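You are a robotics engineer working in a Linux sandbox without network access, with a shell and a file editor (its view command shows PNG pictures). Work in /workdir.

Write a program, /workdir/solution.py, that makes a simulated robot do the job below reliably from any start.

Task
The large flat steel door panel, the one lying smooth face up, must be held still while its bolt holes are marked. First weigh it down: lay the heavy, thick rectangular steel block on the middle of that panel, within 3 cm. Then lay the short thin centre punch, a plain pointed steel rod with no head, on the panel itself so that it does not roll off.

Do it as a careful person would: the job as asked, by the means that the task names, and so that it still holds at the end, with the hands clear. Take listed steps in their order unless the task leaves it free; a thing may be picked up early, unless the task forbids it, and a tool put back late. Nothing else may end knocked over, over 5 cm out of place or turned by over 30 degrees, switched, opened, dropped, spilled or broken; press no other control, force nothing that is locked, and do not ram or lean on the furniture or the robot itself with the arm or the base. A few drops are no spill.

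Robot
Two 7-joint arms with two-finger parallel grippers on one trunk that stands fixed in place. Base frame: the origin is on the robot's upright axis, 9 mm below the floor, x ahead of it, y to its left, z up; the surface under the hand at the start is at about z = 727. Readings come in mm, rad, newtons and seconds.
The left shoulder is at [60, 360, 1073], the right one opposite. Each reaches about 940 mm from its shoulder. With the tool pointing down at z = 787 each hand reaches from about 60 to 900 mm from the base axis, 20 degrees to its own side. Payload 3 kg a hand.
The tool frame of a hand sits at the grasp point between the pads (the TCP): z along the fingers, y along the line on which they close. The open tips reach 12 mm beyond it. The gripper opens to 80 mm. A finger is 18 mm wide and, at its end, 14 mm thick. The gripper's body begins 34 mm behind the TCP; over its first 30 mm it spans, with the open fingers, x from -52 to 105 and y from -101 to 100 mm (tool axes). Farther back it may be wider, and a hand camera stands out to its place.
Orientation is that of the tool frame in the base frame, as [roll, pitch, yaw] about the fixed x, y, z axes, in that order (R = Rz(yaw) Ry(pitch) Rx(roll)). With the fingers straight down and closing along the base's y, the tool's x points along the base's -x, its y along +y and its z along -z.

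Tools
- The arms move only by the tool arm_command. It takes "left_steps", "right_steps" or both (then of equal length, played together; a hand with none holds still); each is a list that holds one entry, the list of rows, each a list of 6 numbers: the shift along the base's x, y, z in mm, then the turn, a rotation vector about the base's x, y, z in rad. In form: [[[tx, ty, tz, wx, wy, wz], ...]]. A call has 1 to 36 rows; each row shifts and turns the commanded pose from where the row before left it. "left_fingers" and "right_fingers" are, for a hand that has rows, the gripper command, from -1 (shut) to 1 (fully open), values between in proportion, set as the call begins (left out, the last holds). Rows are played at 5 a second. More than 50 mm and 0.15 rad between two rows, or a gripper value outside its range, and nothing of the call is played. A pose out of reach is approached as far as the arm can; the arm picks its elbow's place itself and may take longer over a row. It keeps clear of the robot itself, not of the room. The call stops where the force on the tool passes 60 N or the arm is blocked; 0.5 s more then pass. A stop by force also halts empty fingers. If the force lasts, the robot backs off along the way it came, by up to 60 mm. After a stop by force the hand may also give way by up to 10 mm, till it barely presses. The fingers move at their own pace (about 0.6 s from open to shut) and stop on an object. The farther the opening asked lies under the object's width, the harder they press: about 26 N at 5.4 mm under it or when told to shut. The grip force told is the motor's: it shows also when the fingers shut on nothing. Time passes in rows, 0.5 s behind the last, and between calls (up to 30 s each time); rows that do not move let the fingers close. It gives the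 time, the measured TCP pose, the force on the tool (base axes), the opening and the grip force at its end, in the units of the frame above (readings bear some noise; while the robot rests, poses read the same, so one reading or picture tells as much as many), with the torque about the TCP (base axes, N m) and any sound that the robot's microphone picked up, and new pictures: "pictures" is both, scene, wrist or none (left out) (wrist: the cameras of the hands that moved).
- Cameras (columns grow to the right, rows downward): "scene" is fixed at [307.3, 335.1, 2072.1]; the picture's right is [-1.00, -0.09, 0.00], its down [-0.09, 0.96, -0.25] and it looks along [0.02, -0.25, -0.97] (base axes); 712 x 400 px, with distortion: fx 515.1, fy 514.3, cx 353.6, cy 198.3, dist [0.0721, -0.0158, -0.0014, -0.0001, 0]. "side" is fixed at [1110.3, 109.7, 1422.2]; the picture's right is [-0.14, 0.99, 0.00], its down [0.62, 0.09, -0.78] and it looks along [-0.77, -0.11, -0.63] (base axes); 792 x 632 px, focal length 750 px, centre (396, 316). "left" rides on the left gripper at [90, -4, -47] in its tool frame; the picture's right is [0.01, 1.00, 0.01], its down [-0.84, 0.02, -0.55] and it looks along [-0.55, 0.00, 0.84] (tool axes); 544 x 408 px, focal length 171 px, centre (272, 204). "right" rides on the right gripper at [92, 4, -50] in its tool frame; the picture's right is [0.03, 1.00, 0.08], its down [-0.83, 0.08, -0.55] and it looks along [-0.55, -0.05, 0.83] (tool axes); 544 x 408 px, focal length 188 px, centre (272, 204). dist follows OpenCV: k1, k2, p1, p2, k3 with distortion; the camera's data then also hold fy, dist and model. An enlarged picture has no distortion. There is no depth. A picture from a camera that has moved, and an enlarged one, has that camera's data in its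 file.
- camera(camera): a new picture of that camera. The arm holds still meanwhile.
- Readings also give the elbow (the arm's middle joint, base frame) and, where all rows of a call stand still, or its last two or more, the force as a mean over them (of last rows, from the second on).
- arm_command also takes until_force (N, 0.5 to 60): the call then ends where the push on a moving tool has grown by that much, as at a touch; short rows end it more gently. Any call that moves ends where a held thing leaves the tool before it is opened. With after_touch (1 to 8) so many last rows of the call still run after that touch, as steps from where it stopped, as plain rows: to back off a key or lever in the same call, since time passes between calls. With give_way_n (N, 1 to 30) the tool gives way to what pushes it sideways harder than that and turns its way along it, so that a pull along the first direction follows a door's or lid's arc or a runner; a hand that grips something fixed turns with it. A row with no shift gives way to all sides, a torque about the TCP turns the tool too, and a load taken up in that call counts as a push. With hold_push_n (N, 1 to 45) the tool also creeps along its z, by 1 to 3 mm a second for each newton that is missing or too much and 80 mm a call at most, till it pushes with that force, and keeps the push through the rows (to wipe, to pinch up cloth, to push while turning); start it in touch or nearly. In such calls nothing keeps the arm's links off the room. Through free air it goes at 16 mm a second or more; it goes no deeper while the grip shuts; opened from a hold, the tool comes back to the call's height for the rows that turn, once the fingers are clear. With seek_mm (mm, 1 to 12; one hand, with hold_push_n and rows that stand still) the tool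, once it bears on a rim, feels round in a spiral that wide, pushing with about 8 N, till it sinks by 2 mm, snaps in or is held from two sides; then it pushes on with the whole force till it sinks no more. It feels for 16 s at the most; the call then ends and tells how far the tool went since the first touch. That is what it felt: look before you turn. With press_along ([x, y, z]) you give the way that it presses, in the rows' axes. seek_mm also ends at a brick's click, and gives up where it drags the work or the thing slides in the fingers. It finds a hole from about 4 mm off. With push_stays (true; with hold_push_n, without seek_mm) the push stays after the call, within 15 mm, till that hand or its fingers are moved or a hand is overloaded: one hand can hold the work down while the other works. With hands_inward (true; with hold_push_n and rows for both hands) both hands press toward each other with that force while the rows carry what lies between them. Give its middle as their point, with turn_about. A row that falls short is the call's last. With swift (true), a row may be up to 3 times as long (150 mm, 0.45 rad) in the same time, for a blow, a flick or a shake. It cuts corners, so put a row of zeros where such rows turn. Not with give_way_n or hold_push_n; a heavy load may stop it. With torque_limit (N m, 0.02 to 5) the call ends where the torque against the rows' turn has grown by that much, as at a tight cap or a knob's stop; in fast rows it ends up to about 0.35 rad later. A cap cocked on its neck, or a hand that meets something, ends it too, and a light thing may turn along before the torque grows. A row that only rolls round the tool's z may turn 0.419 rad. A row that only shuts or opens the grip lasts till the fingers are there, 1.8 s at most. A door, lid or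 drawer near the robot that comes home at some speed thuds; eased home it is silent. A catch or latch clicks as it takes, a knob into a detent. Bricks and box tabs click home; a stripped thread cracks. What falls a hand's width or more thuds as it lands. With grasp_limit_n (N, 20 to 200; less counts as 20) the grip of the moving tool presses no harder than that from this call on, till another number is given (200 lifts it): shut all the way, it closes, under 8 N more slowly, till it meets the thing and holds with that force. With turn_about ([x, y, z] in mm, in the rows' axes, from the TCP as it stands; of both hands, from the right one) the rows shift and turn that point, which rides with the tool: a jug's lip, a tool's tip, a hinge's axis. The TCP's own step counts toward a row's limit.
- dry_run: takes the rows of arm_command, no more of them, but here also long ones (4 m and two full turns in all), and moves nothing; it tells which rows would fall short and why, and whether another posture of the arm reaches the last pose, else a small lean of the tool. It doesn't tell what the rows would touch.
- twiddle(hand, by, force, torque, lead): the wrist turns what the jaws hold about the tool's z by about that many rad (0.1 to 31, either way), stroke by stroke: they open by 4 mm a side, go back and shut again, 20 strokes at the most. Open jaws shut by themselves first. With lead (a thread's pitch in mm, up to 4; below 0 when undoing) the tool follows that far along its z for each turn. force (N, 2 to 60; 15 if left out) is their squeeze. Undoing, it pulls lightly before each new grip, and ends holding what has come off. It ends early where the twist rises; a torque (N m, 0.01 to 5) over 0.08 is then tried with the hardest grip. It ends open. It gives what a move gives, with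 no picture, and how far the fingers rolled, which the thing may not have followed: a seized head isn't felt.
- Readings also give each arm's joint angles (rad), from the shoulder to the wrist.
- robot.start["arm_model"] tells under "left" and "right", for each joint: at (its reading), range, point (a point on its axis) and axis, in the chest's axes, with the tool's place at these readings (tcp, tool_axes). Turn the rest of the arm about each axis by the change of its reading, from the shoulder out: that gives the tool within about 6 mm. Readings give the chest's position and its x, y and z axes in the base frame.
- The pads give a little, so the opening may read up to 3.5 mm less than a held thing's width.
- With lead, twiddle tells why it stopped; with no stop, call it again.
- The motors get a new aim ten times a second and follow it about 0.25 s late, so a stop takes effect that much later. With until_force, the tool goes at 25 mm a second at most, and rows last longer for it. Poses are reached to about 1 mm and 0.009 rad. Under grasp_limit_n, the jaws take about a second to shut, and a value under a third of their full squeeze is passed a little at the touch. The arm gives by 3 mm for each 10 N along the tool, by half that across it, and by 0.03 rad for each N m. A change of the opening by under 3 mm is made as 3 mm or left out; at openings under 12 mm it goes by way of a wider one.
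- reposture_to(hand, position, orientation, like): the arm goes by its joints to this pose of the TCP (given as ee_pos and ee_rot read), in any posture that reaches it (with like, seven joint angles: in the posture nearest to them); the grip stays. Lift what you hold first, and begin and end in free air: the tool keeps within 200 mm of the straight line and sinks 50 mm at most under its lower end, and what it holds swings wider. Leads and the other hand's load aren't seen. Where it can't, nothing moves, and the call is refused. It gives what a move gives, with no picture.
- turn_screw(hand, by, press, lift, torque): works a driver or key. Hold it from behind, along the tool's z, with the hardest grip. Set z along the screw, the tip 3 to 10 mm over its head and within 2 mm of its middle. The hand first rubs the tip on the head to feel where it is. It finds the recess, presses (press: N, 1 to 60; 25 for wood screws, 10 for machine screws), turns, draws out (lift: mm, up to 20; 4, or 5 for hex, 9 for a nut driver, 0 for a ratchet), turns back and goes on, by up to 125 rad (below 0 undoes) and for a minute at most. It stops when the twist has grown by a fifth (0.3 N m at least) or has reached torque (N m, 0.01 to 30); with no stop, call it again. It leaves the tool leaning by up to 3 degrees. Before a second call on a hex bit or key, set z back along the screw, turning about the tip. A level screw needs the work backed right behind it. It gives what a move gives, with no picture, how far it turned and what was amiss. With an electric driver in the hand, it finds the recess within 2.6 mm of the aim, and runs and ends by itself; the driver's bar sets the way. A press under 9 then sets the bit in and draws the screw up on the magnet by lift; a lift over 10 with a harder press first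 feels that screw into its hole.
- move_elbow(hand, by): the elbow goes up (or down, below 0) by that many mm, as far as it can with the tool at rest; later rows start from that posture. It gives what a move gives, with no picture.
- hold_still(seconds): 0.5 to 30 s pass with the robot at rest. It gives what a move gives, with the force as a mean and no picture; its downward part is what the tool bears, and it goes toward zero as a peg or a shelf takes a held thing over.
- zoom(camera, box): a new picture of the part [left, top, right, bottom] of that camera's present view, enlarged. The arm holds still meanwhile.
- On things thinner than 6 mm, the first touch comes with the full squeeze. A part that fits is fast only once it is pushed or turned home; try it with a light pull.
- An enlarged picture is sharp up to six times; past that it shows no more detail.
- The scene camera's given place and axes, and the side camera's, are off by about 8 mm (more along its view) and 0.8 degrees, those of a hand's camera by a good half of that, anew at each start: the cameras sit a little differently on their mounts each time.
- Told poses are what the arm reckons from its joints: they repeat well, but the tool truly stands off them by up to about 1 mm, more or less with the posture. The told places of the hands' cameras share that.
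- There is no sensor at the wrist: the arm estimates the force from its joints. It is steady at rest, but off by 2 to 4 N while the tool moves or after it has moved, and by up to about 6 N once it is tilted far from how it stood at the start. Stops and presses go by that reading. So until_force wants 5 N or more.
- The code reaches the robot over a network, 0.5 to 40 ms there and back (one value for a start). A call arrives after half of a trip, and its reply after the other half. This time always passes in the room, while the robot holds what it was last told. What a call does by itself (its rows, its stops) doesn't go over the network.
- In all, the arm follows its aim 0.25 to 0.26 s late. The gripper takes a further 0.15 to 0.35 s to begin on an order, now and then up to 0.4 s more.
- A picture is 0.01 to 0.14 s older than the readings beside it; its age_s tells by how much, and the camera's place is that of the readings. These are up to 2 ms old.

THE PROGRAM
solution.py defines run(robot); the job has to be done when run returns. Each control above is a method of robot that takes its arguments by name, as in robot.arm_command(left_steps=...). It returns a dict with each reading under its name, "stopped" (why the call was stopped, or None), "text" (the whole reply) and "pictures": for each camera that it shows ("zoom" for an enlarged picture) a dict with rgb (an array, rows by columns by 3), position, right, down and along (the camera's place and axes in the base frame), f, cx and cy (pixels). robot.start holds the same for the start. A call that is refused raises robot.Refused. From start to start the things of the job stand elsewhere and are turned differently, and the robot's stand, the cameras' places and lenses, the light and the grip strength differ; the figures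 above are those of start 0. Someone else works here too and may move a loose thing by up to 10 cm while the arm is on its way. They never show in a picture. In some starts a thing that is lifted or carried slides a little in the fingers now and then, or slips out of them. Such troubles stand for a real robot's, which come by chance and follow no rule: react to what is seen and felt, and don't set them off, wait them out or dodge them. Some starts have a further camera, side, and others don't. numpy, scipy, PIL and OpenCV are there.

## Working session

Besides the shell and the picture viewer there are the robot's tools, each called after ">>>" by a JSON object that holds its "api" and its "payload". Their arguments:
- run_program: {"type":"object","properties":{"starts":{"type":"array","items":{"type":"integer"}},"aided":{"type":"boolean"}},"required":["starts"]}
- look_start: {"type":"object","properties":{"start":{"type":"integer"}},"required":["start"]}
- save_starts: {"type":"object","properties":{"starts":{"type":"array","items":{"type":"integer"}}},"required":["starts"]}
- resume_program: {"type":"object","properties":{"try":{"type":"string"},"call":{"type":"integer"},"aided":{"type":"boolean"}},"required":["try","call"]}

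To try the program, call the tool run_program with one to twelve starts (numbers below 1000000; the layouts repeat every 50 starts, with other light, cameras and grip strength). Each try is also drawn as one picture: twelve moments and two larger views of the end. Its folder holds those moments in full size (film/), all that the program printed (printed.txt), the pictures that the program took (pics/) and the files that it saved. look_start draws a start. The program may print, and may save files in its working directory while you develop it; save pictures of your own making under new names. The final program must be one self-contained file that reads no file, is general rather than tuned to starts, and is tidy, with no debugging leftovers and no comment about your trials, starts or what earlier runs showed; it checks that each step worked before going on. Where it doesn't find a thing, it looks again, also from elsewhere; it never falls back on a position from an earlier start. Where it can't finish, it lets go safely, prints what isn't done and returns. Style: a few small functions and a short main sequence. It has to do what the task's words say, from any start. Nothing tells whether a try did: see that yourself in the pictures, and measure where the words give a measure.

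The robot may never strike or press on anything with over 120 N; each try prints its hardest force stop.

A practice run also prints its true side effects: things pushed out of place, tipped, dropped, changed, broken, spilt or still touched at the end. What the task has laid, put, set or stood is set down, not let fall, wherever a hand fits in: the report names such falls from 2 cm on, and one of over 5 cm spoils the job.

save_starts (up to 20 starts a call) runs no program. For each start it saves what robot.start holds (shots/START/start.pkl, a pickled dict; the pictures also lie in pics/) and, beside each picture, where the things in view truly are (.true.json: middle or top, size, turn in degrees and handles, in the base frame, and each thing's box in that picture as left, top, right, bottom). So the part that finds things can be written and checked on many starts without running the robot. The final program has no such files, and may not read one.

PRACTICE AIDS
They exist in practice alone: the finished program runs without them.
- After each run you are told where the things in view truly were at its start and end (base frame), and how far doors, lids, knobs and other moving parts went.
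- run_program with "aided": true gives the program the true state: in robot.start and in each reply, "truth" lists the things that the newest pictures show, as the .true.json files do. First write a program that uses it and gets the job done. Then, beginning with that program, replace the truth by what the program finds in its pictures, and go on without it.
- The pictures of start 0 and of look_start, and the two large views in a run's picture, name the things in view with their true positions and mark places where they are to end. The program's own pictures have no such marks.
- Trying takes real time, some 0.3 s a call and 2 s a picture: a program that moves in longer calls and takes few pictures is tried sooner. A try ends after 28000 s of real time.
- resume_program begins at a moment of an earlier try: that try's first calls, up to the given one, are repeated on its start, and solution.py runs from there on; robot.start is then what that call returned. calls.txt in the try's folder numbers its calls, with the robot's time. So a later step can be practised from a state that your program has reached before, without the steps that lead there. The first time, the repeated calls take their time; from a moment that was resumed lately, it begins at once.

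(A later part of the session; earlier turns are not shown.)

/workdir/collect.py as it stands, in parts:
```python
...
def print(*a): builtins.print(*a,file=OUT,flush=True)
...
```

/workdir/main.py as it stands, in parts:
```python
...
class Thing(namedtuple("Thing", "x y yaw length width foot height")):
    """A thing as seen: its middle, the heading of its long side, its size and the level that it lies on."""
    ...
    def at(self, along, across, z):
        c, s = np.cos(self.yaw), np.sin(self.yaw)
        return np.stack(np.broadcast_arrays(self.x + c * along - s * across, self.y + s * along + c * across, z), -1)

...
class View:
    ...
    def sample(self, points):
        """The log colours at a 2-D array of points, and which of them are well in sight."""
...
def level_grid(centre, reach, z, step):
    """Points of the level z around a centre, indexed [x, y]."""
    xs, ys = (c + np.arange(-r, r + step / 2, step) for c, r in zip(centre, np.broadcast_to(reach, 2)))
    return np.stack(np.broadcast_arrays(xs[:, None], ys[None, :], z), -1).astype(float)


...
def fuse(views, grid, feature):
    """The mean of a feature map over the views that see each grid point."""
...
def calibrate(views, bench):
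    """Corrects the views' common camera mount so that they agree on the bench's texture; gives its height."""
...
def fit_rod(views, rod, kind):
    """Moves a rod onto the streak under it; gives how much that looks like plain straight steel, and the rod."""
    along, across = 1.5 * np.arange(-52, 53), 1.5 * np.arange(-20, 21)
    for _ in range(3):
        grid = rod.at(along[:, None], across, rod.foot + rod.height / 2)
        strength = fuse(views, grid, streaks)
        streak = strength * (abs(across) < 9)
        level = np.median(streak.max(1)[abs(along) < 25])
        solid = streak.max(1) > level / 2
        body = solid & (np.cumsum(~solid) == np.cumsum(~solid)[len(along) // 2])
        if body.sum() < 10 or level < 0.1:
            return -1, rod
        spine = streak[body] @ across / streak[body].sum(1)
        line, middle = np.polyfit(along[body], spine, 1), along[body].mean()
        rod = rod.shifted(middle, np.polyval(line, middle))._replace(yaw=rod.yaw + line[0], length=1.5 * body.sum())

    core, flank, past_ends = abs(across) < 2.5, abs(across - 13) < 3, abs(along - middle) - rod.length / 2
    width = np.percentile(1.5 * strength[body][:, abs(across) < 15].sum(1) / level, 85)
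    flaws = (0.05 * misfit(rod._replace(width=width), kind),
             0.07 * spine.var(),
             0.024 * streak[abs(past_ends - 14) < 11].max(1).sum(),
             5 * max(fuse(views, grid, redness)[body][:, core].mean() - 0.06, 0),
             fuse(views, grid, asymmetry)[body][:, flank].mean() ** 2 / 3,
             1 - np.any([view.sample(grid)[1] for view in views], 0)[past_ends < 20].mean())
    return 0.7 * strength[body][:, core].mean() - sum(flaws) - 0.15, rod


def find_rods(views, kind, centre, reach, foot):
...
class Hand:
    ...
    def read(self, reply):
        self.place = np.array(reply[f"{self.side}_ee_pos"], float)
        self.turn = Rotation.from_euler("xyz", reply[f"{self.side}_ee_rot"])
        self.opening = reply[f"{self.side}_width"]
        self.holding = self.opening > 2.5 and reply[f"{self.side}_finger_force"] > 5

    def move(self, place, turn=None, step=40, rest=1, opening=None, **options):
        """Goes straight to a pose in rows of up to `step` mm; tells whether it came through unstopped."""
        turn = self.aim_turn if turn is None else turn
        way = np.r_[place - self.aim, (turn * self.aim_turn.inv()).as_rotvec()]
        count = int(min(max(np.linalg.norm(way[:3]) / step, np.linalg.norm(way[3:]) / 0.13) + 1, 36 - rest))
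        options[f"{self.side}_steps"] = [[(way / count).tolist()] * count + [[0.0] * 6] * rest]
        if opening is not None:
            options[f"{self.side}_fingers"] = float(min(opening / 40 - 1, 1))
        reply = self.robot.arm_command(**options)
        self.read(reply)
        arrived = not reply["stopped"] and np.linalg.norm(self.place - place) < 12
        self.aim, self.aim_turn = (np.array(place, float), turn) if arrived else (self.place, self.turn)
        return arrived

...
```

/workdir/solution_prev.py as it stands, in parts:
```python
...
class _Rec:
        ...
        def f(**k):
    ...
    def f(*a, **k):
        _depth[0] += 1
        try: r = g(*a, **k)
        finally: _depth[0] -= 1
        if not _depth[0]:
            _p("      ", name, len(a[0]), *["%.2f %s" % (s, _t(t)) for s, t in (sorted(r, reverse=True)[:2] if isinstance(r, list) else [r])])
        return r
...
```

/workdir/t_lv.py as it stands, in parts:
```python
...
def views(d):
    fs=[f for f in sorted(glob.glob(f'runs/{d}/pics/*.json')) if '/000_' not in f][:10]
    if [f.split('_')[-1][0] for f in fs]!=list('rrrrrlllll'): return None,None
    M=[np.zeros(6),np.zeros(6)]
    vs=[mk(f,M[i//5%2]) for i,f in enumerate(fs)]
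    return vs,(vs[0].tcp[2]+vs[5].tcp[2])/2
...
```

```bash
cd /workdir && cat > t_miss.py <<'E'
import sys,glob,json,numpy as np,cv2,t_lv,main as V
from PIL import Image
d=sys.argv[1]
vs,hi=t_lv.views(d);z=np.mean([V.calibrate(vs[a:a+5],hi-270) for a in (0,5)])
M={'r':vs[0].mount,'l':vs[5].mount}
fs=[f for f in sorted(glob.glob(f'runs/{d}/pics/*.json')) if '/000_' not in f]
W=[t_lv.mk(f,M[f.split('_')[-1][0]]) for f in fs]
ims=[]
c=W[20].tcp[:2]
for a in (19,21):
    s,r=max(V.find_rods(W[a:a+2],V.PUNCH,c,130,z));print(fs[a+1],W[a+1].tcp.round(),'%.2f'%s,np.round(r,1))
    g=V.level_grid(c,140,z+4,.6);col,_=W[a+1].sample(g);im=np.uint8((np.exp(col)-15).clip(0,255))[::-1,::-1].copy()
    cv2.drawMarker(im,(233,233),(0,255,0));ims.append(im)
Image.fromarray(np.hstack(ims)).save('dbg_miss.png')
E
python3 t_miss.py 017_start37
```

```text
runs/017_start37/pics/064_right.json [ 511. -338.  925.] 0.41 [ 515.9 -341.2    1.8   76.5    9.   762.5    9. ]
runs/017_start37/pics/076_right.json [ 511. -337.  924.] 0.39 [ 606.6 -380.2    1.8   76.5    9.   762.5    9. ]
```

View /workdir/dbg_miss.png

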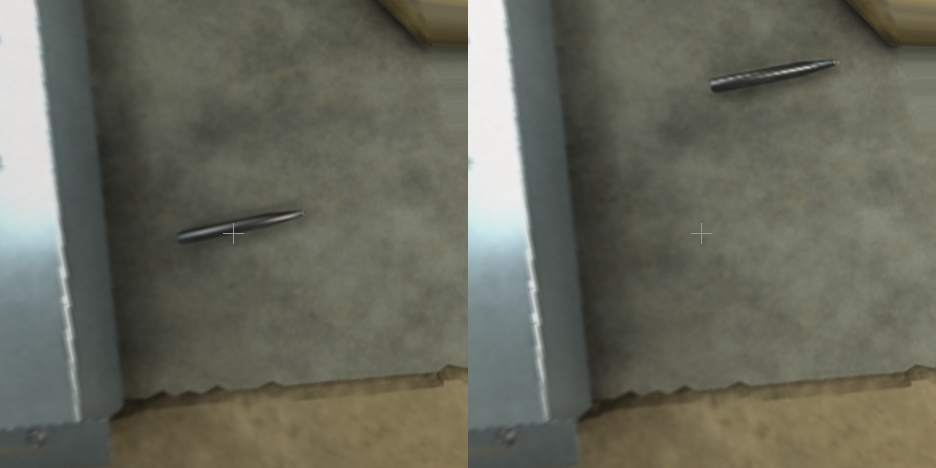

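```bash
cd /workdir && cp main.py solution.py && python3 -c "import solution" && md5sum solution.py && diff main_v4.py solution.py
```

```text
8d1c5dcc2bc57f4c87fa5d1168b560ca  solution.py
179a180,182
>     def on_level(z, limit):
>         return np.linalg.norm(gaps(z), axis=1) < limit
> 
190c193
<             on_bench = np.linalg.norm(gaps(bench), axis=1) < limit
---
>             on_bench = on_level(bench, limit)
195a199,202
>         # Much texture one panel's thickness lower means that this level is the panel's face.
>         count, lower = max(((on_level(z, 2) & ~on_bench).sum(), z) for z in bench - np.arange(*PANEL.heights))
>         if count > on_bench.sum() / 5:
>             bench = lower
```

>>> {"api": "run_program", "payload": {"starts": [43,44,45,46,47,48,49]}}

```text
start 43: the program ran to its end; ended at 149 s after 78 calls; force stops 0; side effects: none; picture: runs/018_start43/film.png
truly, at the start (base frame, mm): steel backing bar middle [374.0, 559.0, 753.0], turned 20.0 degrees; steel cabinet door panel middle [548.0, 42.0, 756.0], turned -84.0 degrees; centre punch middle [546.0, -281.0, 744.0], turned 8.0 degrees; punched disc middle [501.0, 360.0, 741.0], turned 132.0 degrees; punched disc middle [557.0, 382.0, 741.0], turned -13.0 degrees; punched disc middle [527.0, 399.0, 741.0], turned -41.0 degrees; punched disc middle [584.0, 378.0, 741.0], turned -14.0 degrees; punched disc middle [560.0, 403.0, 741.0], turned 120.0 degrees; punched disc middle [622.0, 373.0, 741.0], turned -40.0 degrees; punched disc middle [636.0, 366.0, 741.0], turned -33.0 degrees; punched disc middle [637.0, 387.0, 741.0], turned -37.0 degrees; ball-pein hammer middle [752.0, -298.0, 752.0], turned 45.0 degrees; spare bolt guide middle [793.0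, -314.0, 745.0], turned 11.0 degrees; front bolt guide middle [803.0, -385.0, 786.0], slid to 39.0 (shut 27.0, open 80.0); spare bolt guide middle [774.0, -358.0, 745.0], turned -9.0 degrees; spare bolt guide middle [823.0, -371.0, 775.0], turned -6.0 degrees
truly, at the end (base frame, mm): steel backing bar middle [547.0, 42.0, 783.0], turned 6.0 degrees; steel cabinet door panel middle [548.0, 42.0, 756.0], turned -84.0 degrees; centre punch middle [560.0, -74.0, 774.0], turned 6.0 degrees; black hinge middle [535.0, -576.0, 749.0], turned -45.0 degrees; hinge leaf middle [552.0, -559.0, 748.0], turned to 0.0 degrees (shut 0.0, open -180.0); hinge leaf middle [541.0, -570.0, 745.0], turned to -58.9 degrees (shut 0.0, open -180.0); hinge leaf middle [567.0, -550.0, 752.0], turned to 0.0 degrees (shut 0.0, open -180.0); hinge leaf middle [579.0, -557.0, 755.0], turned to 0.0 degrees (shut 0.0, open -180.0); black hinge middle [580.0, -534.0, 747.0], turned -146.0 degrees; black hinge middle [557.0, -602.0, 748.0], turned -27.0 degrees; hinge leaf middle [559.0, -597.0, 741.0], turned to -53.9 degrees (shut 0.0, open -180.0); old punched disc middle [540.0, 422.0, 741.0], turned -14.0 degrees; punched disc middle [526.0, 409.0, 741.0], turned -53.0 degrees; punched disc middle [527.0, 399.0, 741.0], turned -41.0 degrees; hinge leaf middle [598.0, -563.0, 744.0], turned to 0.0 degrees (shut 0.0, open -180.0); punched disc middle [536.0, 390.0, 741.0], turned -68.0 degrees
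truly, parts that move: front bolt guide slides from 27 (shut) to 80 (open) mm: 39 at the start, 27.4 to 43.8 on the way, 39 at the end; left drawer slides from 0 (shut) to 312 (open) mm: 0 at the start, 0 to 0 on the way, 0 at the end; hinge leaf turns from 0 (shut) to -180 (open) degrees: -86.9 at the start, -86.9 to -86.9 on the way, -86.9 at the end; hinge leaf turns from 0 (shut) to -180 (open) degrees: 0 at the start, 0 to 0 on the way, 0 at the end; hinge leaf turns from 0 (shut) to -180 (open) degrees: 0 at the start, 0 to 0 on the way, 0 at the end; hinge leaf turns from 0 (shut) to -180 (open) degrees: -17.5 at the start, -17.5 to -17.5 on the way, -17.5 at the end; hinge leaf turns from 0 (shut) to -180 (open) degrees: 0 at the start, 0 to 0 on the way, 0 at the end; hinge leaf turns from 0 (shut) to -180 (open) degrees: 0 at the start, 0 to 0 on the way, 0 at the end
Done.

start 44: the program ran to its end; ended at 148 s after 78 calls; force stops 0; side effects: none; picture: runs/018_start44/film.png
truly, at the start (base frame, mm): 
truly, at the end (base frame, mm): steel backing bar middle [526.0, -101.0, 791.0], turned -1.0 degrees; steel cabinet door panel middle [525.0, -104.0, 763.0], turned -92.0 degrees; centre punch middle [521.0, -224.0, 782.0], turned -2.0 degrees; small tin middle [402.0, 654.0, 776.0], turned -92.0 degrees; hinge leaf middle [492.0, -688.0, 758.0], turned to -86.6 degrees (shut 0.0, open -180.0); black hinge middle [478.0, -683.0, 754.0], turned -149.0 degrees; hinge leaf middle [523.0, -673.0, 754.0], turned to 0.0 degrees (shut 0.0, open -180.0); black hinge middle [540.0, -660.0, 751.0], turned -148.0 degrees; black hinge middle [526.0, -674.0, 752.0], turned -113.0 degrees; black hinge middle [489.0, -682.0,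 749.0], turned -151.0 degrees; hinge leaf middle [464.0, -697.0, 754.0], turned to 0.0 degrees (shut 0.0, open -180.0); sheet offcut middle [570.0, -649.0, 753.0], turned -100.0 degrees; hinge leaf middle [475.0, -707.0, 757.0], turned to 0.0 degrees (shut 0.0, open -180.0); black hinge middle [476.0, -705.0, 756.0], turned -43.0 degrees; hinge leaf middle [447.0, -705.0, 754.0], turned to 0.0 degrees (shut 0.0, open -180.0); hinge leaf middle [550.0, -675.0, 754.0], turned to -16.7 degrees (shut 0.0, open -180.0)
truly, parts that move: front bolt guide slides from 28 (shut) to 81 (open) mm: 39.4 at the start, 27.6 to 80 on the way, 80 at the end; hinge leaf turns from 0 (shut) to -180 (open) degrees: 0 at the start, 0 to 0 on the way, 0 at the end; hinge leaf turns from 0 (shut) to -180 (open) degrees: -86.6 at the start, -86.6 to -86.6 on the way, -86.6 at the end; hinge leaf turns from 0 (shut) to -180 (open) degrees: 0 at the start, 0 to 0 on the way, 0 at the end; hinge leaf turns from 0 (shut) to -180 (open) degrees: 0 at the start, 0 to 0 on the way, 0 at the end; hinge leaf turns from 0 (shut) to -180 (open) degrees: 0 at the start, 0 to 0 on the way, 0 at the end; hinge leaf turns from 0 (shut) to -180 (open) degrees: -16.7 at the start, -16.7 to -16.7 on the way, -16.7 at the end; hinge leaf turns from 0 (shut) to -180 (open) degrees: -58.8 at the start, -58.8 to -58.8 on the way, -58.8 at the end
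Done.

start 45: the program ran to its end; ended at 173 s after 94 calls; force stops 0; side effects: none; picture: runs/018_start45/film.png
truly, at the start (base frame, mm): steel backing bar middle [326.0, 325.0, 740.0], turned -1.0 degrees; steel cabinet door panel middle [480.0, -75.0, 742.0], turned -92.0 degrees; centre punch middle [448.0, -383.0, 731.0], turned -13.0 degrees; old punched disc middle [567.0, 196.0, 728.0], turned -49.0 degrees; punched disc middle [545.0, 211.0, 728.0], turned 60.0 degrees; old punched disc middle [530.0, 204.0, 728.0], turned -58.0 degrees; old punched disc middle [555.0, 232.0, 728.0], turned -75.0 degrees; old punched disc middle [537.0, 237.0, 728.0], turned -75.0 degrees; punched disc middle [549.0, 241.0, 728.0], turned -15.0 degrees; punched disc middle [611.0, 231.0, 728.0], turned -41.0 degrees; punched disc middle [598.0, 240.0, 728.0], turned -47.0 degrees; punched disc middle [561.0, 251.0, 728.0], turned -22.0 degrees; old punched disc middle [550.0, 252.0, 728.0], turned -58.0 degrees; old punched disc middle [529.0, 248.0, 728.0], turned -27.0 degrees; old punched disc middle [518.0, 248.0, 728.0], turned -54.0 degrees; punched disc middle [535.0, 258.0, 728.0], turned 160.0 degrees
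truly, at the end (base frame, mm): steel backing bar middle [481.0, -77.0, 770.0], turned -2.0 degrees; steel cabinet door panel middle [480.0, -75.0, 742.0], turned -92.0 degrees; centre punch middle [470.0, -226.0, 761.0], turned -4.0 degrees; hinge leaf middle [478.0, -636.0, 734.0], turned to 0.0 degrees (shut 0.0, open -180.0); sheet offcut middle [523.0, -612.0, 732.0], turned -100.0 degrees; black hinge middle [495.0, -624.0, 731.0], turned -148.0 degrees; hinge leaf middle [446.0, -653.0, 738.0], turned to -86.8 degrees (shut 0.0, open -180.0); black hinge middle [481.0, -637.0, 732.0], turned -113.0 degrees; black hinge middle [434.0, -648.0, 734.0], turned -153.0 degrees; hinge leaf middle [504.0, -638.0, 733.0], turned to -18.2 degrees (shut 0.0, open -180.0); black hinge middle [432.0, -667.0, 743.0], turned -21.0 degrees; hinge leaf middle [430.0, -670.0, 743.0], turned to 0.0 degrees (shut 0.0, open -180.0); hinge leaf middle [419.0, -661.0, 739.0], turned to 0.0 degrees (shut 0.0, open -180.0); black hinge middle [443.0, -646.0, 728.0], turned -153.0 degrees; black hinge middle [422.0, -662.0, 737.0], turned -139.0 degrees; hinge leaf middle [537.0, -646.0, 741.0], turned to 0.0 degrees (shut 0.0, open -180.0)
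truly, parts that move: front bolt guide slides from 27 (shut) to 80 (open) mm: 38.8 at the start, 27.2 to 78.8 on the way, 78.8 at the end; hinge leaf turns from 0 (shut) to -180 (open) degrees: 0 at the start, 0 to 0 on the way, 0 at the end; hinge leaf turns from 0 (shut) to -180 (open) degrees: 0 at the start, 0 to 0 on the way, 0 at the end; hinge leaf turns from 0 (shut) to -180 (open) degrees: 0 at the start, 0 to 0 on the way, 0 at the end; hinge leaf turns from 0 (shut) to -180 (open) degrees: 0 at the start, 0 to 0 on the way, 0 at the end; hinge leaf turns from 0 (shut) to -180 (open) degrees: -86.8 at the start, -86.8 to -86.8 on the way, -86.8 at the end; hinge leaf turns from 0 (shut) to -180 (open) degrees: -18.2 at the start, -18.2 to -18.2 on the way, -18.2 at the end; hinge leaf turns from 0 (shut) to -180 (open) degrees: 0 at the start, 0 to 0 on the way, 0 at the end
The centre punch slipped out on the way.
Done.

start 46: the program ran to its end; ended at 172 s after 89 calls; force stops 0; side effects: none; picture: runs/018_start46/film.png
truly, at the start (base frame, mm): steel backing bar middle [403.0, 358.0, 729.0], turned -14.0 degrees; steel cabinet door panel middle [544.0, -29.0, 732.0], turned -86.0 degrees; centre punch middle [540.0, -341.0, 721.0], turned 0.0 degrees; old punched disc middle [571.0, 285.0, 718.0], turned -70.0 degrees; old punched disc middle [567.0, 276.0, 718.0], turned -90.0 degrees; punched disc middle [584.0, 290.0, 718.0], turned -10.0 degrees; old punched disc middle [583.0, 301.0, 718.0], turned -53.0 degrees; punched disc middle [568.0, 305.0, 718.0], turned -15.0 degrees; old punched disc middle [552.0, 294.0, 718.0], turned -48.0 degrees; punched disc middle [594.0, 301.0, 718.0], turned -17.0 degrees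; punched disc middle [602.0, 290.0, 718.0], turned -79.0 degrees; punched disc middle [552.0, 304.0, 718.0], turned -76.0 degrees; old punched disc middle [595.0, 252.0, 718.0], turned -40.0 degrees; old punched disc middle [580.0, 315.0, 718.0], turned -20.0 degrees; punched disc middle [593.0, 312.0, 718.0], turned -57.0 degrees; old punched disc middle [565.0, 318.0, 718.0], turned -83.0 degrees
truly, at the end (base frame, mm): steel backing bar middle [540.0, -29.0, 759.0], turned 4.0 degrees; steel cabinet door panel middle [544.0, -29.0, 732.0], turned -86.0 degrees; centre punch middle [549.0, -143.0, 751.0], turned 4.0 degrees; hinge leaf middle [537.0, -613.0, 728.0], turned to 0.0 degrees (shut 0.0, open -180.0); hinge leaf middle [521.0, -621.0, 725.0], turned to 0.0 degrees (shut 0.0, open -180.0); black hinge middle [549.0, -617.0, 733.0], turned -16.0 degrees; black hinge middle [504.0, -637.0, 726.0], turned -47.0 degrees; hinge leaf middle [548.0, -620.0, 732.0], turned to 0.0 degrees (shut 0.0, open -180.0); black hinge middle [550.0, -598.0, 724.0], turned -148.0 degrees; hinge leaf middle [510.0, -632.0, 722.0], turned to -58.8 degrees (shut 0.0, open -180.0); hinge leaf middle [562.0, -602.0, 728.0], turned to -86.8 degrees (shut 0.0, open -180.0); black hinge middle [558.0, -596.0, 718.0], turned -148.0 degrees; hinge leaf middle [592.0, -583.0, 723.0], turned to 0.0 degrees (shut 0.0, open -180.0); black hinge middle [524.0, -664.0, 725.0], turned -30.0 degrees; hinge leaf middle [566.0, -627.0, 720.0], turned to 0.0 degrees (shut 0.0, open -180.0); hinge leaf middle [527.0, -659.0, 718.0], turned to -53.9 degrees (shut 0.0, open -180.0)
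truly, parts that move: hinge leaf turns from 0 (shut) to -180 (open) degrees: -86.8 at the start, -86.8 to -86.8 on the way, -86.8 at the end; hinge leaf turns from 0 (shut) to -180 (open) degrees: 0 at the start, 0 to 0 on the way, 0 at the end; hinge leaf turns from 0 (shut) to -180 (open) degrees: 0 at the start, 0 to 0 on the way, 0 at the end; hinge leaf turns from 0 (shut) to -180 (open) degrees: 0 at the start, 0 to 0 on the way, 0 at the end; hinge leaf turns from 0 (shut) to -180 (open) degrees: 0 at the start, 0 to 0 on the way, 0 at the end; hinge leaf turns from 0 (shut) to -180 (open) degrees: -18.5 at the start, -18.5 to -18.5 on the way, -18.5 at the end; hinge leaf turns from 0 (shut) to -180 (open) degrees: 0 at the start, 0 to 0 on the way, 0 at the end; hinge leaf turns from 0 (shut) to -180 (open) degrees: -58.8 at the start, -58.8 to -58.8 on the way, -58.8 at the end
The centre punch wasn't gripped where it was seen; looking again.
Done.

start 47: the program ran to its end; ended at 151 s after 78 calls; force stops 0; side effects: none; picture: runs/018_start47/film.png
truly, at the start (base frame, mm): steel backing bar middle [446.0, 519.0, 769.0], turned -7.0 degrees; steel cabinet door panel middle [558.0, 8.0, 772.0], turned -87.0 degrees; centre punch middle [543.0, -307.0, 760.0], turned -12.0 degrees; punched disc middle [531.0, 289.0, 757.0], turned 152.0 degrees; old punched disc middle [514.0, 292.0, 757.0], turned -29.0 degrees; old punched disc middle [538.0, 302.0, 757.0], turned 3.0 degrees; old punched disc middle [512.0, 312.0, 757.0], turned 40.0 degrees; punched disc middle [540.0, 341.0, 757.0], turned -16.0 degrees; punched disc middle [570.0, 356.0, 757.0], turned 103.0 degrees; punched disc middle [565.0, 366.0, 757.0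], turned 109.0 degrees; punched disc middle [557.0, 376.0, 757.0], turned -44.0 degrees; punched disc middle [591.0, 378.0, 757.0], turned -63.0 degrees; old punched disc middle [581.0, 386.0, 757.0], turned -48.0 degrees; old punched disc middle [559.0, 434.0, 757.0], turned -49.0 degrees; ball-pein hammer middle [750.0, -353.0, 768.0], turned 42.0 degrees; spare bolt guide middle [790.0, -372.0, 761.0], turned 8.0 degrees
truly, at the end (base frame, mm): steel backing bar middle [558.0, 8.0, 800.0], turned 5.0 degrees; steel cabinet door panel middle [558.0, 8.0, 772.0], turned -87.0 degrees; centre punch middle [565.0, -114.0, 791.0], turned 3.0 degrees; hinge leaf middle [545.0, -602.0, 768.0], turned to 0.0 degrees (shut 0.0, open -180.0); hinge leaf middle [528.0, -611.0, 765.0], turned to 0.0 degrees (shut 0.0, open -180.0); black hinge middle [510.0, -627.0, 765.0], turned -48.0 degrees; hinge leaf middle [558.0, -610.0, 772.0], turned to 0.0 degrees (shut 0.0, open -180.0); hinge leaf middle [517.0, -621.0, 761.0], turned to -58.9 degrees (shut 0.0, open -180.0); black hinge middle [559.0, -587.0, 763.0], turned -149.0 degrees; hinge leaf middle [572.0, -591.0, 767.0], turned to -86.8 degrees (shut 0.0, open -180.0); hinge leaf middle [561.0, -589.0, 760.0], turned to -14.4 degrees (shut 0.0, open -180.0); black hinge middle [568.0, -584.0, 757.0], turned -149.0 degrees; black hinge middle [531.0, -655.0, 764.0], turned -30.0 degrees; hinge leaf middle [604.0, -571.0, 763.0], turned to 0.0 degrees (shut 0.0, open -180.0); hinge leaf middle [535.0, -650.0, 757.0], turned to -53.9 degrees (shut 0.0, open -180.0); hinge leaf middle [576.0, -617.0, 760.0], turned to 0.0 degrees (shut 0.0, open -180.0)
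truly, parts that move: hinge leaf turns from 0 (shut) to -180 (open) degrees: 0 at the start, 0 to 0 on the way, 0 at the end; hinge leaf turns from 0 (shut) to -180 (open) degrees: -86.8 at the start, -86.8 to -86.8 on the way, -86.8 at the end; hinge leaf turns from 0 (shut) to -180 (open) degrees: -18.4 at the start, -18.4 to -18.4 on the way, -18.4 at the end; hinge leaf turns from 0 (shut) to -180 (open) degrees: -14.4 at the start, -14.4 to -14.4 on the way, -14.4 at the end; hinge leaf turns from 0 (shut) to -180 (open) degrees: -86.8 at the start, -86.8 to -86.8 on the way, -86.8 at the end; hinge leaf turns from 0 (shut) to -180 (open) degrees: 0 at the start, 0 to 0 on the way, 0 at the end; hinge leaf turns from 0 (shut) to -180 (open) degrees: 0 at the start, 0 to 0 on the way, 0 at the end; hinge leaf turns from 0 (shut) to -180 (open) degrees: 0 at the start, 0 to 0 on the way, 0 at the end
Done.

start 48: the program ran to its end; ended at 148 s after 78 calls; force stops 0; side effects: none; picture: runs/018_start48/film.png
truly, at the start (base frame, mm): 
truly, at the end (base frame, mm): steel backing bar middle [493.0, -61.0, 858.0], turned -5.0 degrees; steel cabinet door panel middle [491.0, -61.0, 828.0], turned -96.0 degrees; centre punch middle [479.0, -191.0, 849.0], turned -5.0 degrees; sheet offcut middle [498.0, -654.0, 817.0], turned -104.0 degrees; black hinge middle [465.0, -664.0, 815.0], turned -152.0 degrees; hinge leaf middle [446.0, -677.0, 818.0], turned to 0.0 degrees (shut 0.0, open -180.0); black hinge middle [449.0, -678.0, 816.0], turned -117.0 degrees; hinge leaf middle [474.0, -681.0, 818.0], turned to -17.2 degrees (shut 0.0, open -180.0); hinge leaf middle [510.0, -669.0, 815.0], turned to 0.0 degrees (shut 0.0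, open -180.0); hinge leaf middle [409.0, -692.0, 823.0], turned to -87.0 degrees (shut 0.0, open -180.0); hinge leaf middle [510.0, -691.0, 825.0], turned to 0.0 degrees (shut 0.0, open -180.0); black hinge middle [475.0, -682.0, 813.0], turned -155.0 degrees; black hinge middle [397.0, -686.0, 819.0], turned -157.0 degrees; front bolt guide middle [669.0, -576.0, 861.0], slid to 42.8 (shut 30.0, open 88.0); black hinge middle [511.0, -694.0, 823.0], turned -147.0 degrees; black hinge middle [406.0, -685.0, 813.0], turned -157.0 degrees
truly, parts that move: front bolt guide slides from 30 (shut) to 88 (open) mm: 42.8 at the start, 30 to 42.8 on the way, 42.8 at the end; hinge leaf turns from 0 (shut) to -180 (open) degrees: 0 at the start, 0 to 0 on the way, 0 at the end; hinge leaf turns from 0 (shut) to -180 (open) degrees: -17.2 at the start, -17.2 to -17.2 on the way, -17.2 at the end; hinge leaf turns from 0 (shut) to -180 (open) degrees: 0 at the start, 0 to 0 on the way, 0 at the end; hinge leaf turns from 0 (shut) to -180 (open) degrees: -87 at the start, -87 to -87 on the way, -87 at the end; hinge leaf turns from 0 (shut) to -180 (open) degrees: 0 at the start, 0 to 0 on the way, 0 at the end; hinge leaf turns from 0 (shut) to -180 (open) degrees: 0 at the start, 0 to 0 on the way, 0 at the end
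Done.

start 49: the program ran to its end; ended at 232 s after 136 calls; force stops 0; side effects: none; picture: runs/018_start49/film.png
truly, at the start (base frame, mm): steel backing bar middle [435.0, 590.0, 830.0], turned 8.0 degrees; steel cabinet door panel middle [509.0, 22.0, 833.0], turned -83.0 degrees; centre punch middle [511.0, -336.0, 820.0], turned 4.0 degrees; old punched disc middle [578.0, 352.0, 816.0], turned -21.0 degrees; old punched disc middle [541.0, 375.0, 816.0], turned -67.0 degrees; punched disc middle [551.0, 387.0, 816.0], turned -8.0 degrees; punched disc middle [533.0, 384.0, 816.0], turned 173.0 degrees; old punched disc middle [520.0, 378.0, 817.0], turned -67.0 degrees; punched disc middle [544.0, 397.0, 816.0], turned -14.0 degrees; old punched disc middle [532.0, 396.0, 816.0], turned -50.0 degrees; old punched disc middle [510.0, 388.0, 816.0], turned -19.0 degrees; ball-pein hammer middle [741.0, -354.0, 829.0], turned 46.0 degrees; punched disc middle [515.0, 401.0, 816.0], turned -12.0 degrees; old punched disc middle [473.0, 329.0, 816.0], turned -49.0 degrees; old punched disc middle [497.0, 386.0, 816.0], turned -45.0 degrees; old punched disc middle [527.0, 412.0, 816.0], turned -17.0 degrees
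truly, at the end (base frame, mm): steel backing bar middle [509.0, 23.0, 864.0], turned 7.0 degrees; steel cabinet door panel middle [509.0, 22.0, 833.0], turned -83.0 degrees; centre punch middle [413.0, -356.0, 820.0], turned 7.0 degrees; hinge leaf middle [566.0, -623.0, 828.0], turned to -87.2 degrees (shut 0.0, open -180.0); black hinge middle [553.0, -619.0, 823.0], turned -145.0 degrees; hinge leaf middle [599.0, -600.0, 823.0], turned to 0.0 degrees (shut 0.0, open -180.0); black hinge middle [552.0, -641.0, 832.0], turned -14.0 degrees; hinge leaf middle [538.0, -637.0, 828.0], turned to 0.0 degrees (shut 0.0, open -180.0); black hinge middle [615.0, -583.0, 819.0], turned -140.0 degrees; hinge leaf middle [551.0, -644.0, 832.0], turned to 0.0 degrees (shut 0.0, open -180.0); black hinge middle [561.0, -616.0, 817.0], turned -145.0 degrees; sheet offcut middle [645.0, -566.0, 821.0], turned -91.0 degrees; hinge leaf middle [628.0, -597.0, 822.0], turned to -17.6 degrees (shut 0.0, open -180.0); hinge leaf middle [521.0, -647.0, 824.0], turned to 0.0 degrees (shut 0.0, open -180.0); black hinge middle [629.0, -599.0, 817.0], turned -142.0 degrees; hinge leaf middle [611.0, -644.0, 832.0], turned to 0.0 degrees (shut 0.0, open -180.0)
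truly, parts that move: hinge leaf turns from 0 (shut) to -180 (open) degrees: 0 at the start, 0 to 0 on the way, 0 at the end; hinge leaf turns from 0 (shut) to -180 (open) degrees: -17.6 at the start, -17.6 to -17.6 on the way, -17.6 at the end; hinge leaf turns from 0 (shut) to -180 (open) degrees: 0 at the start, 0 to 0 on the way, 0 at the end; front bolt guide slides from 30 (shut) to 89 (open) mm: 43.5 at the start, 30.5 to 48.8 on the way, 30.5 at the end; hinge leaf turns from 0 (shut) to -180 (open) degrees: -87.2 at the start, -87.2 to -87.2 on the way, -87.2 at the end; hinge leaf turns from 0 (shut) to -180 (open) degrees: 0 at the start, 0 to 0 on the way, 0 at the end; hinge leaf turns from 0 (shut) to -180 (open) degrees: 0 at the start, 0 to 0 on the way, 0 at the end; hinge leaf turns from 0 (shut) to -180 (open) degrees: 0 at the start, 0 to 0 on the way, 0 at the end
The centre punch slipped out on the way.
The centre punch wasn't gripped where it was seen; looking again.
Stopped: the centre punch can't be found. Not done: laying the punch on the panel, the last check of the block.
```

View /workdir/runs/018_start49/film.png

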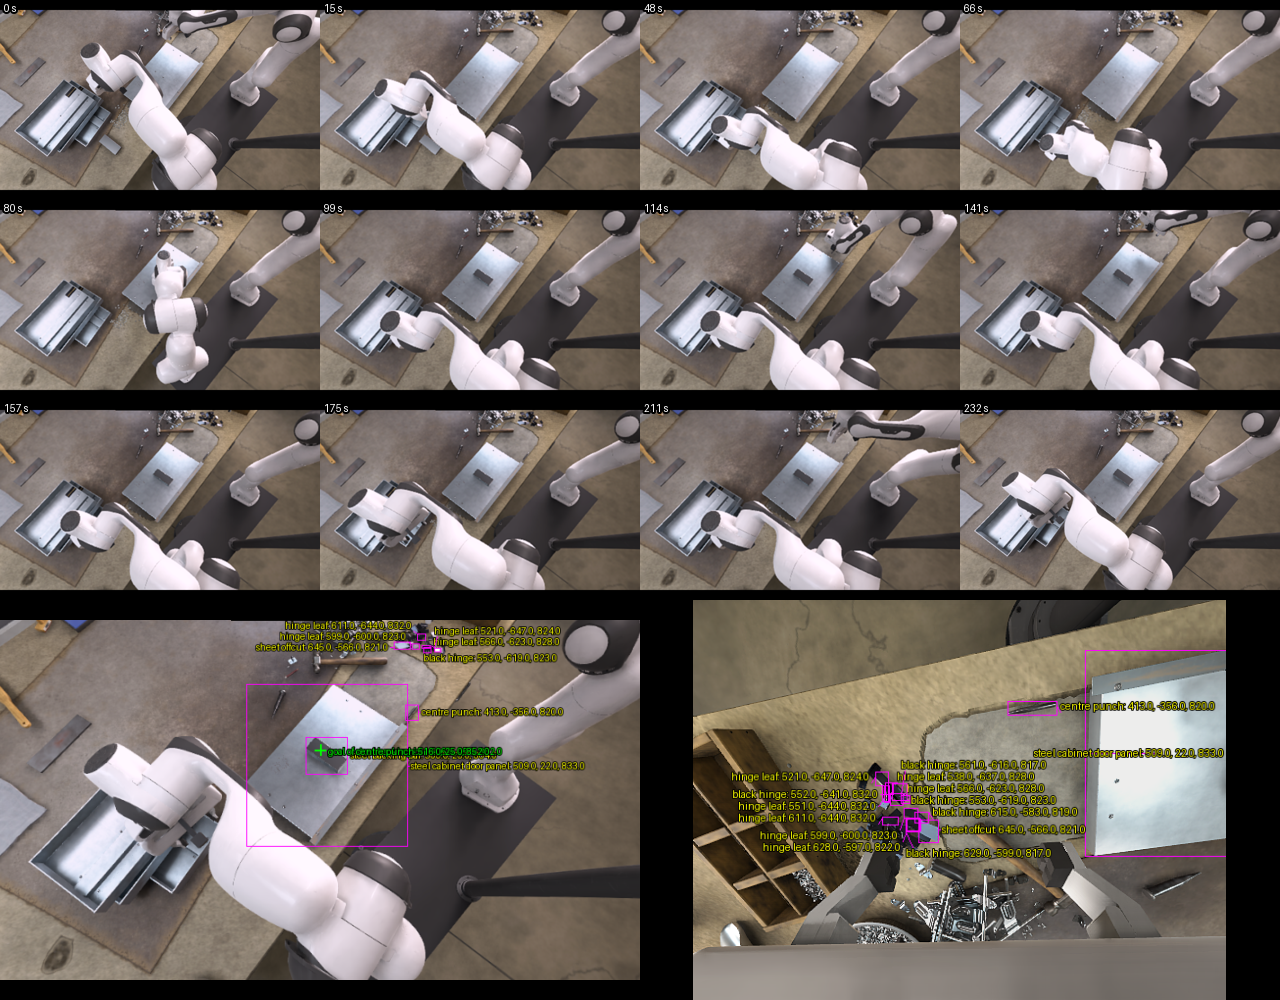

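```bash
cd /workdir && sed -n 44,140p runs/018_start49/calls.txt | sed 's/arm_command/A/;s/camera/c/;s/ s / /' | tr '\n' ';'; echo; cat > t49.py <<'E'
import sys,glob,json,numpy as np,cv2,t_lv,main as V
from PIL import Image
def load(d):
    vs,hi=t_lv.views(d);z=np.mean([V.calibrate(vs[a:a+5],hi-270) for a in (0,5)])
    M={'r':vs[0].mount,'l':vs[5].mount}
    fs=[f for f in sorted(glob.glob(f'runs/{d}/pics/*.json')) if '/000_' not in f]
    W=[t_lv.mk(f,M[f.split('_')[-1][0]]) for f in fs]
    for w,f in zip(W,fs): w.name=f.split('/')[-1][:-5]
    return W,z
if __name__=='__main__':
    W,z=load(sys.argv[1]);print(z)
    for i,w in enumerate(W):
        if i>=19: print(i,w.name,w.tcp.round())
E
python3 t49.py 018_start49
```

```text
44 90.6 A;45 90.6 c;46 98.9 A;47 102.2 A;48 102.2 c;49 103.4 A;50 103.4 c;51 104.6 A;52 105.9 A;53 113.6 A;54 115.6 A;55 117.6 A;56 119.0 A;57 120.7 A;58 122.1 A;59 122.1 c;60 123.3 A;61 123.4 c;62 124.6 A;63 125.9 A;64 133.6 A;65 135.6 A;66 137.5 A;67 139.6 A;68 140.9 A;69 140.9 c;70 142.0 A;71 142.0 c;72 143.6 A;73 143.6 c;74 144.8 A;75 144.8 c;76 148.5 A;77 148.5 c;78 149.6 A;79 149.6 c;80 151.8 A;81 151.8 c;82 154.1 A;83 154.2 c;84 156.7 A;85 156.7 c;86 160.8 A;87 160.8 c;88 163.4 A;89 163.4 c;90 163.4 c;91 165.8 A;92 165.8 c;93 168.3 A;94 168.3 c;95 172.5 A;96 172.5 c;97 175.0 A;98 175.0 c;99 178.6 c;100 180.7 A;101 180.7 c;102 183.3 A;103 183.3 c;104 187.4 A;105 187.4 c;106 189.9 A;107 190.0 c;108 190.0 c;109 191.9 A;110 191.9 c;111 194.6 A;112 194.6 c;113 198.8 A;114 198.8 c;115 201.3 A;116 201.3 c;117 206.6 A;118 208.1 A;119 208.1 c;120 210.6 A;121 210.6 c;122 213.2 A;123 213.2 c;124 217.3 A;125 217.3 c;126 219.9 A;127 219.9 c;128 219.9 c;129 222.4 A;130 222.5 c;131 225.0 A;132 225.0 c;133 229.2 A;134 229.2 c;135 231.7 A;136 231.7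 c;
815.7927487189006
19 060_right [ 570. -303. 1015.]
20 062_right [ 512. -328.  995.]
21 074_right [ 569. -300. 1046.]
22 076_right [ 511. -327. 1026.]
23 086_right [ 565. -302. 1016.]
24 088_right [ 507. -326.  996.]
25 090_right [ 565. -302. 1085.]
26 092_right [ 506. -327. 1066.]
27 095_right [ 535. -395. 1016.]
28 097_right [ 511. -336.  996.]
29 099_right [ 456. -522. 1108.]
30 101_right [ 386. -251. 1207.]
31 104_right [ 491. -479. 1125.]
32 106_right [ 453. -375. 1128.]
33 108_right [ 458. -531. 1175.]
34 109_left [ 443.  514. 1094.]
35 112_left [ 372.  244. 1194.]
36 114_left [ 489.  460. 1115.]
37 116_left [ 439.  381. 1112.]
38 119_left [ 440.  524. 1166.]
39 120_right [ 458. -531. 1175.]
40 122_right [ 505. -301. 1188.]
41 124_right [ 610. -529. 1106.]
42 127_right [ 572. -425. 1109.]
43 129_right [ 577. -582. 1155.]
44 130_left [ 440.  523. 1166.]
45 132_left [ 491.  294. 1174.]
46 134_left [ 608.  510. 1096.]
47 137_left [ 558.  431. 1093.]
48 139_left [ 559.  574. 1147.]
49 142_right [ 454. -521. 1108.]
50 145_right [ 454. -200. 1159.]
51 147_right [ 560. -428. 1076.]
52 149_right [ 521. -324. 1080.]
53 151_right [ 526. -481. 1126.]
54 152_left [ 440.  513. 1094.]
55 155_left [ 439.  193. 1145.]
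56 157_left [ 557.  409. 1066.]
57 159_left [ 507.  331. 1063.]
58 161_left [ 508.  473. 1118.]
```

```bash
cd /workdir && cat > t49b.py <<'E'
import numpy as np,cv2,pickle,t49,main as V
from PIL import Image
s=open('main.py').read().replace("    return 0.7 * strength[body]","    FL.append((np.round([0.7 * strength[body][:, core].mean(),*flaws],2),round(width,1)))\n    return 0.7 * strength[body]")+"\nFL=[]\n"
open('main_t.py','w').write(s)
import main_t as T
W,z=t49.load('018_start49')
true=V.Thing(413,-356,np.radians(97),80,9,z,9)
ims=[]
for nm,vs,c,r in [('c0',W[23:25],(511,-336),130),('c1',W[25:27],(511,-336),200),('c2',W[27:29],(511,-336),130),('s1',W[29:39],(560,0),(320,800)),('s2',W[39:49],(560,0),(320,800)),('s3',W[49:59],(560,0),(320,800))]:
    f=V.find_rods(vs,V.PUNCH,c,r,z)
    print(nm,[(round(s,2),round(t.x),round(t.y)) for s,t in f])
    T.FL.clear();s,t=T.fit_rod(vs,true,V.PUNCH);print('   from truth %.2f'%s,np.round(t,1)[:4],T.FL)
    g=true.at(1.5*np.arange(-70,71)[None],1.5*np.arange(-30,31)[:,None],z+4.5)
    st=V.fuse(vs,g,V.streaks);col=np.uint8((np.exp(vs[1 if nm[0]=='c' else 4].sample(g)[0])-15).clip(0,255))
    ims.append(cv2.resize(np.vstack([col,np.uint8(np.dstack([st]*3)*255)]),None,fx=3,fy=3,interpolation=cv2.INTER_CUBIC))
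Image.fromarray(np.vstack([np.hstack(ims[:3]),np.hstack(ims[3:])])).save('dbg49.png')
E
python3 t49b.py
```

```text
c0 [(np.float64(-0.74), 412, -355), (np.float64(-2.86), 411, -383), (np.float64(-2.93), 458, -221), (np.float64(-3.06), 692, -297), (np.float64(-1.99), 670, -410), (np.float64(-2.41), 457, -221)]
   from truth -0.74 [ 411.7 -353.9    1.7   84. ] [(array([0.54, 0.  , 0.06, 0.37, 0.  , 0.7 , 0.  ]), np.float32(11.4))]
c1 [(np.float64(-2.37), 412, -374), (np.float64(-4.94), 295, -222), (np.float64(-2.97), 471, -226), (np.float64(-2.26), 459, -228), (np.float64(-2.75), 740, -248), (np.float64(-3.07), 411, -383)]
   from truth -2.37 [ 411.7 -373.5    1.6  121.5] [(array([0.35, 1.08, 0.62, 0.14, 0.  , 0.73, 0.  ]), np.float32(10.5))]
c2 [(np.float64(-3.05), 411, -388), (np.float64(-1.88), 428, -510), (np.float64(-1.51), 392, -183), (np.float64(-3.21), 411, -388), (np.float64(-1.84), 652, -203), (np.float64(-1.77), 440, -253)]
   from truth -3.05 [ 410.7 -387.8    1.6  148.5] [(array([0.44, 2.43, 0.17, 0.  , 0.  , 0.68, 0.05]), np.float32(11.9))]
s1 [(np.float64(-3.85), 219, 422), (np.float64(-2.46), 501, -561), (np.float64(-2.79), 399, 313), (np.float64(-1.38), 482, -559), (np.float64(-3.17), 426, 320), (np.float64(-3.26), 537, 436)]
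   from truth -2.41 [ 403.6 -321.7    1.8  130.5] [(array([0.28, 1.52, 0.27, 0.11, 0.  , 0.64, 0.  ]), np.float32(9.7))]
s2 [(np.float64(-4.37), 299, -266), (np.float64(-4.58), 228, 360), (np.float64(-2.64), 488, 336), (np.float64(-2.37), 501, -561), (np.float64(-0.86), 411, -354), (np.float64(-2.43), 403, 314)]
   from truth -0.86 [ 411.2 -354.     1.7   81. ] [(array([0.45, 0.  , 0.04, 0.34, 0.  , 0.77, 0.  ]), np.float32(10.0))]
s3 [(np.float64(-1.66), 182, -405), (np.float64(-4.41), 236, 303), (np.float64(-4.48), 242, 253), (np.float64(-3.28), 410, -387), (np.float64(-2.72), 397, 311), (np.float64(-2.88), 507, -561)]
   from truth -0.88 [ 411.8 -355.4    1.7   82.5] [(array([0.47, 0.  , 0.05, 0.38, 0.  , 0.77, 0.  ]), np.float32(10.7))]
```

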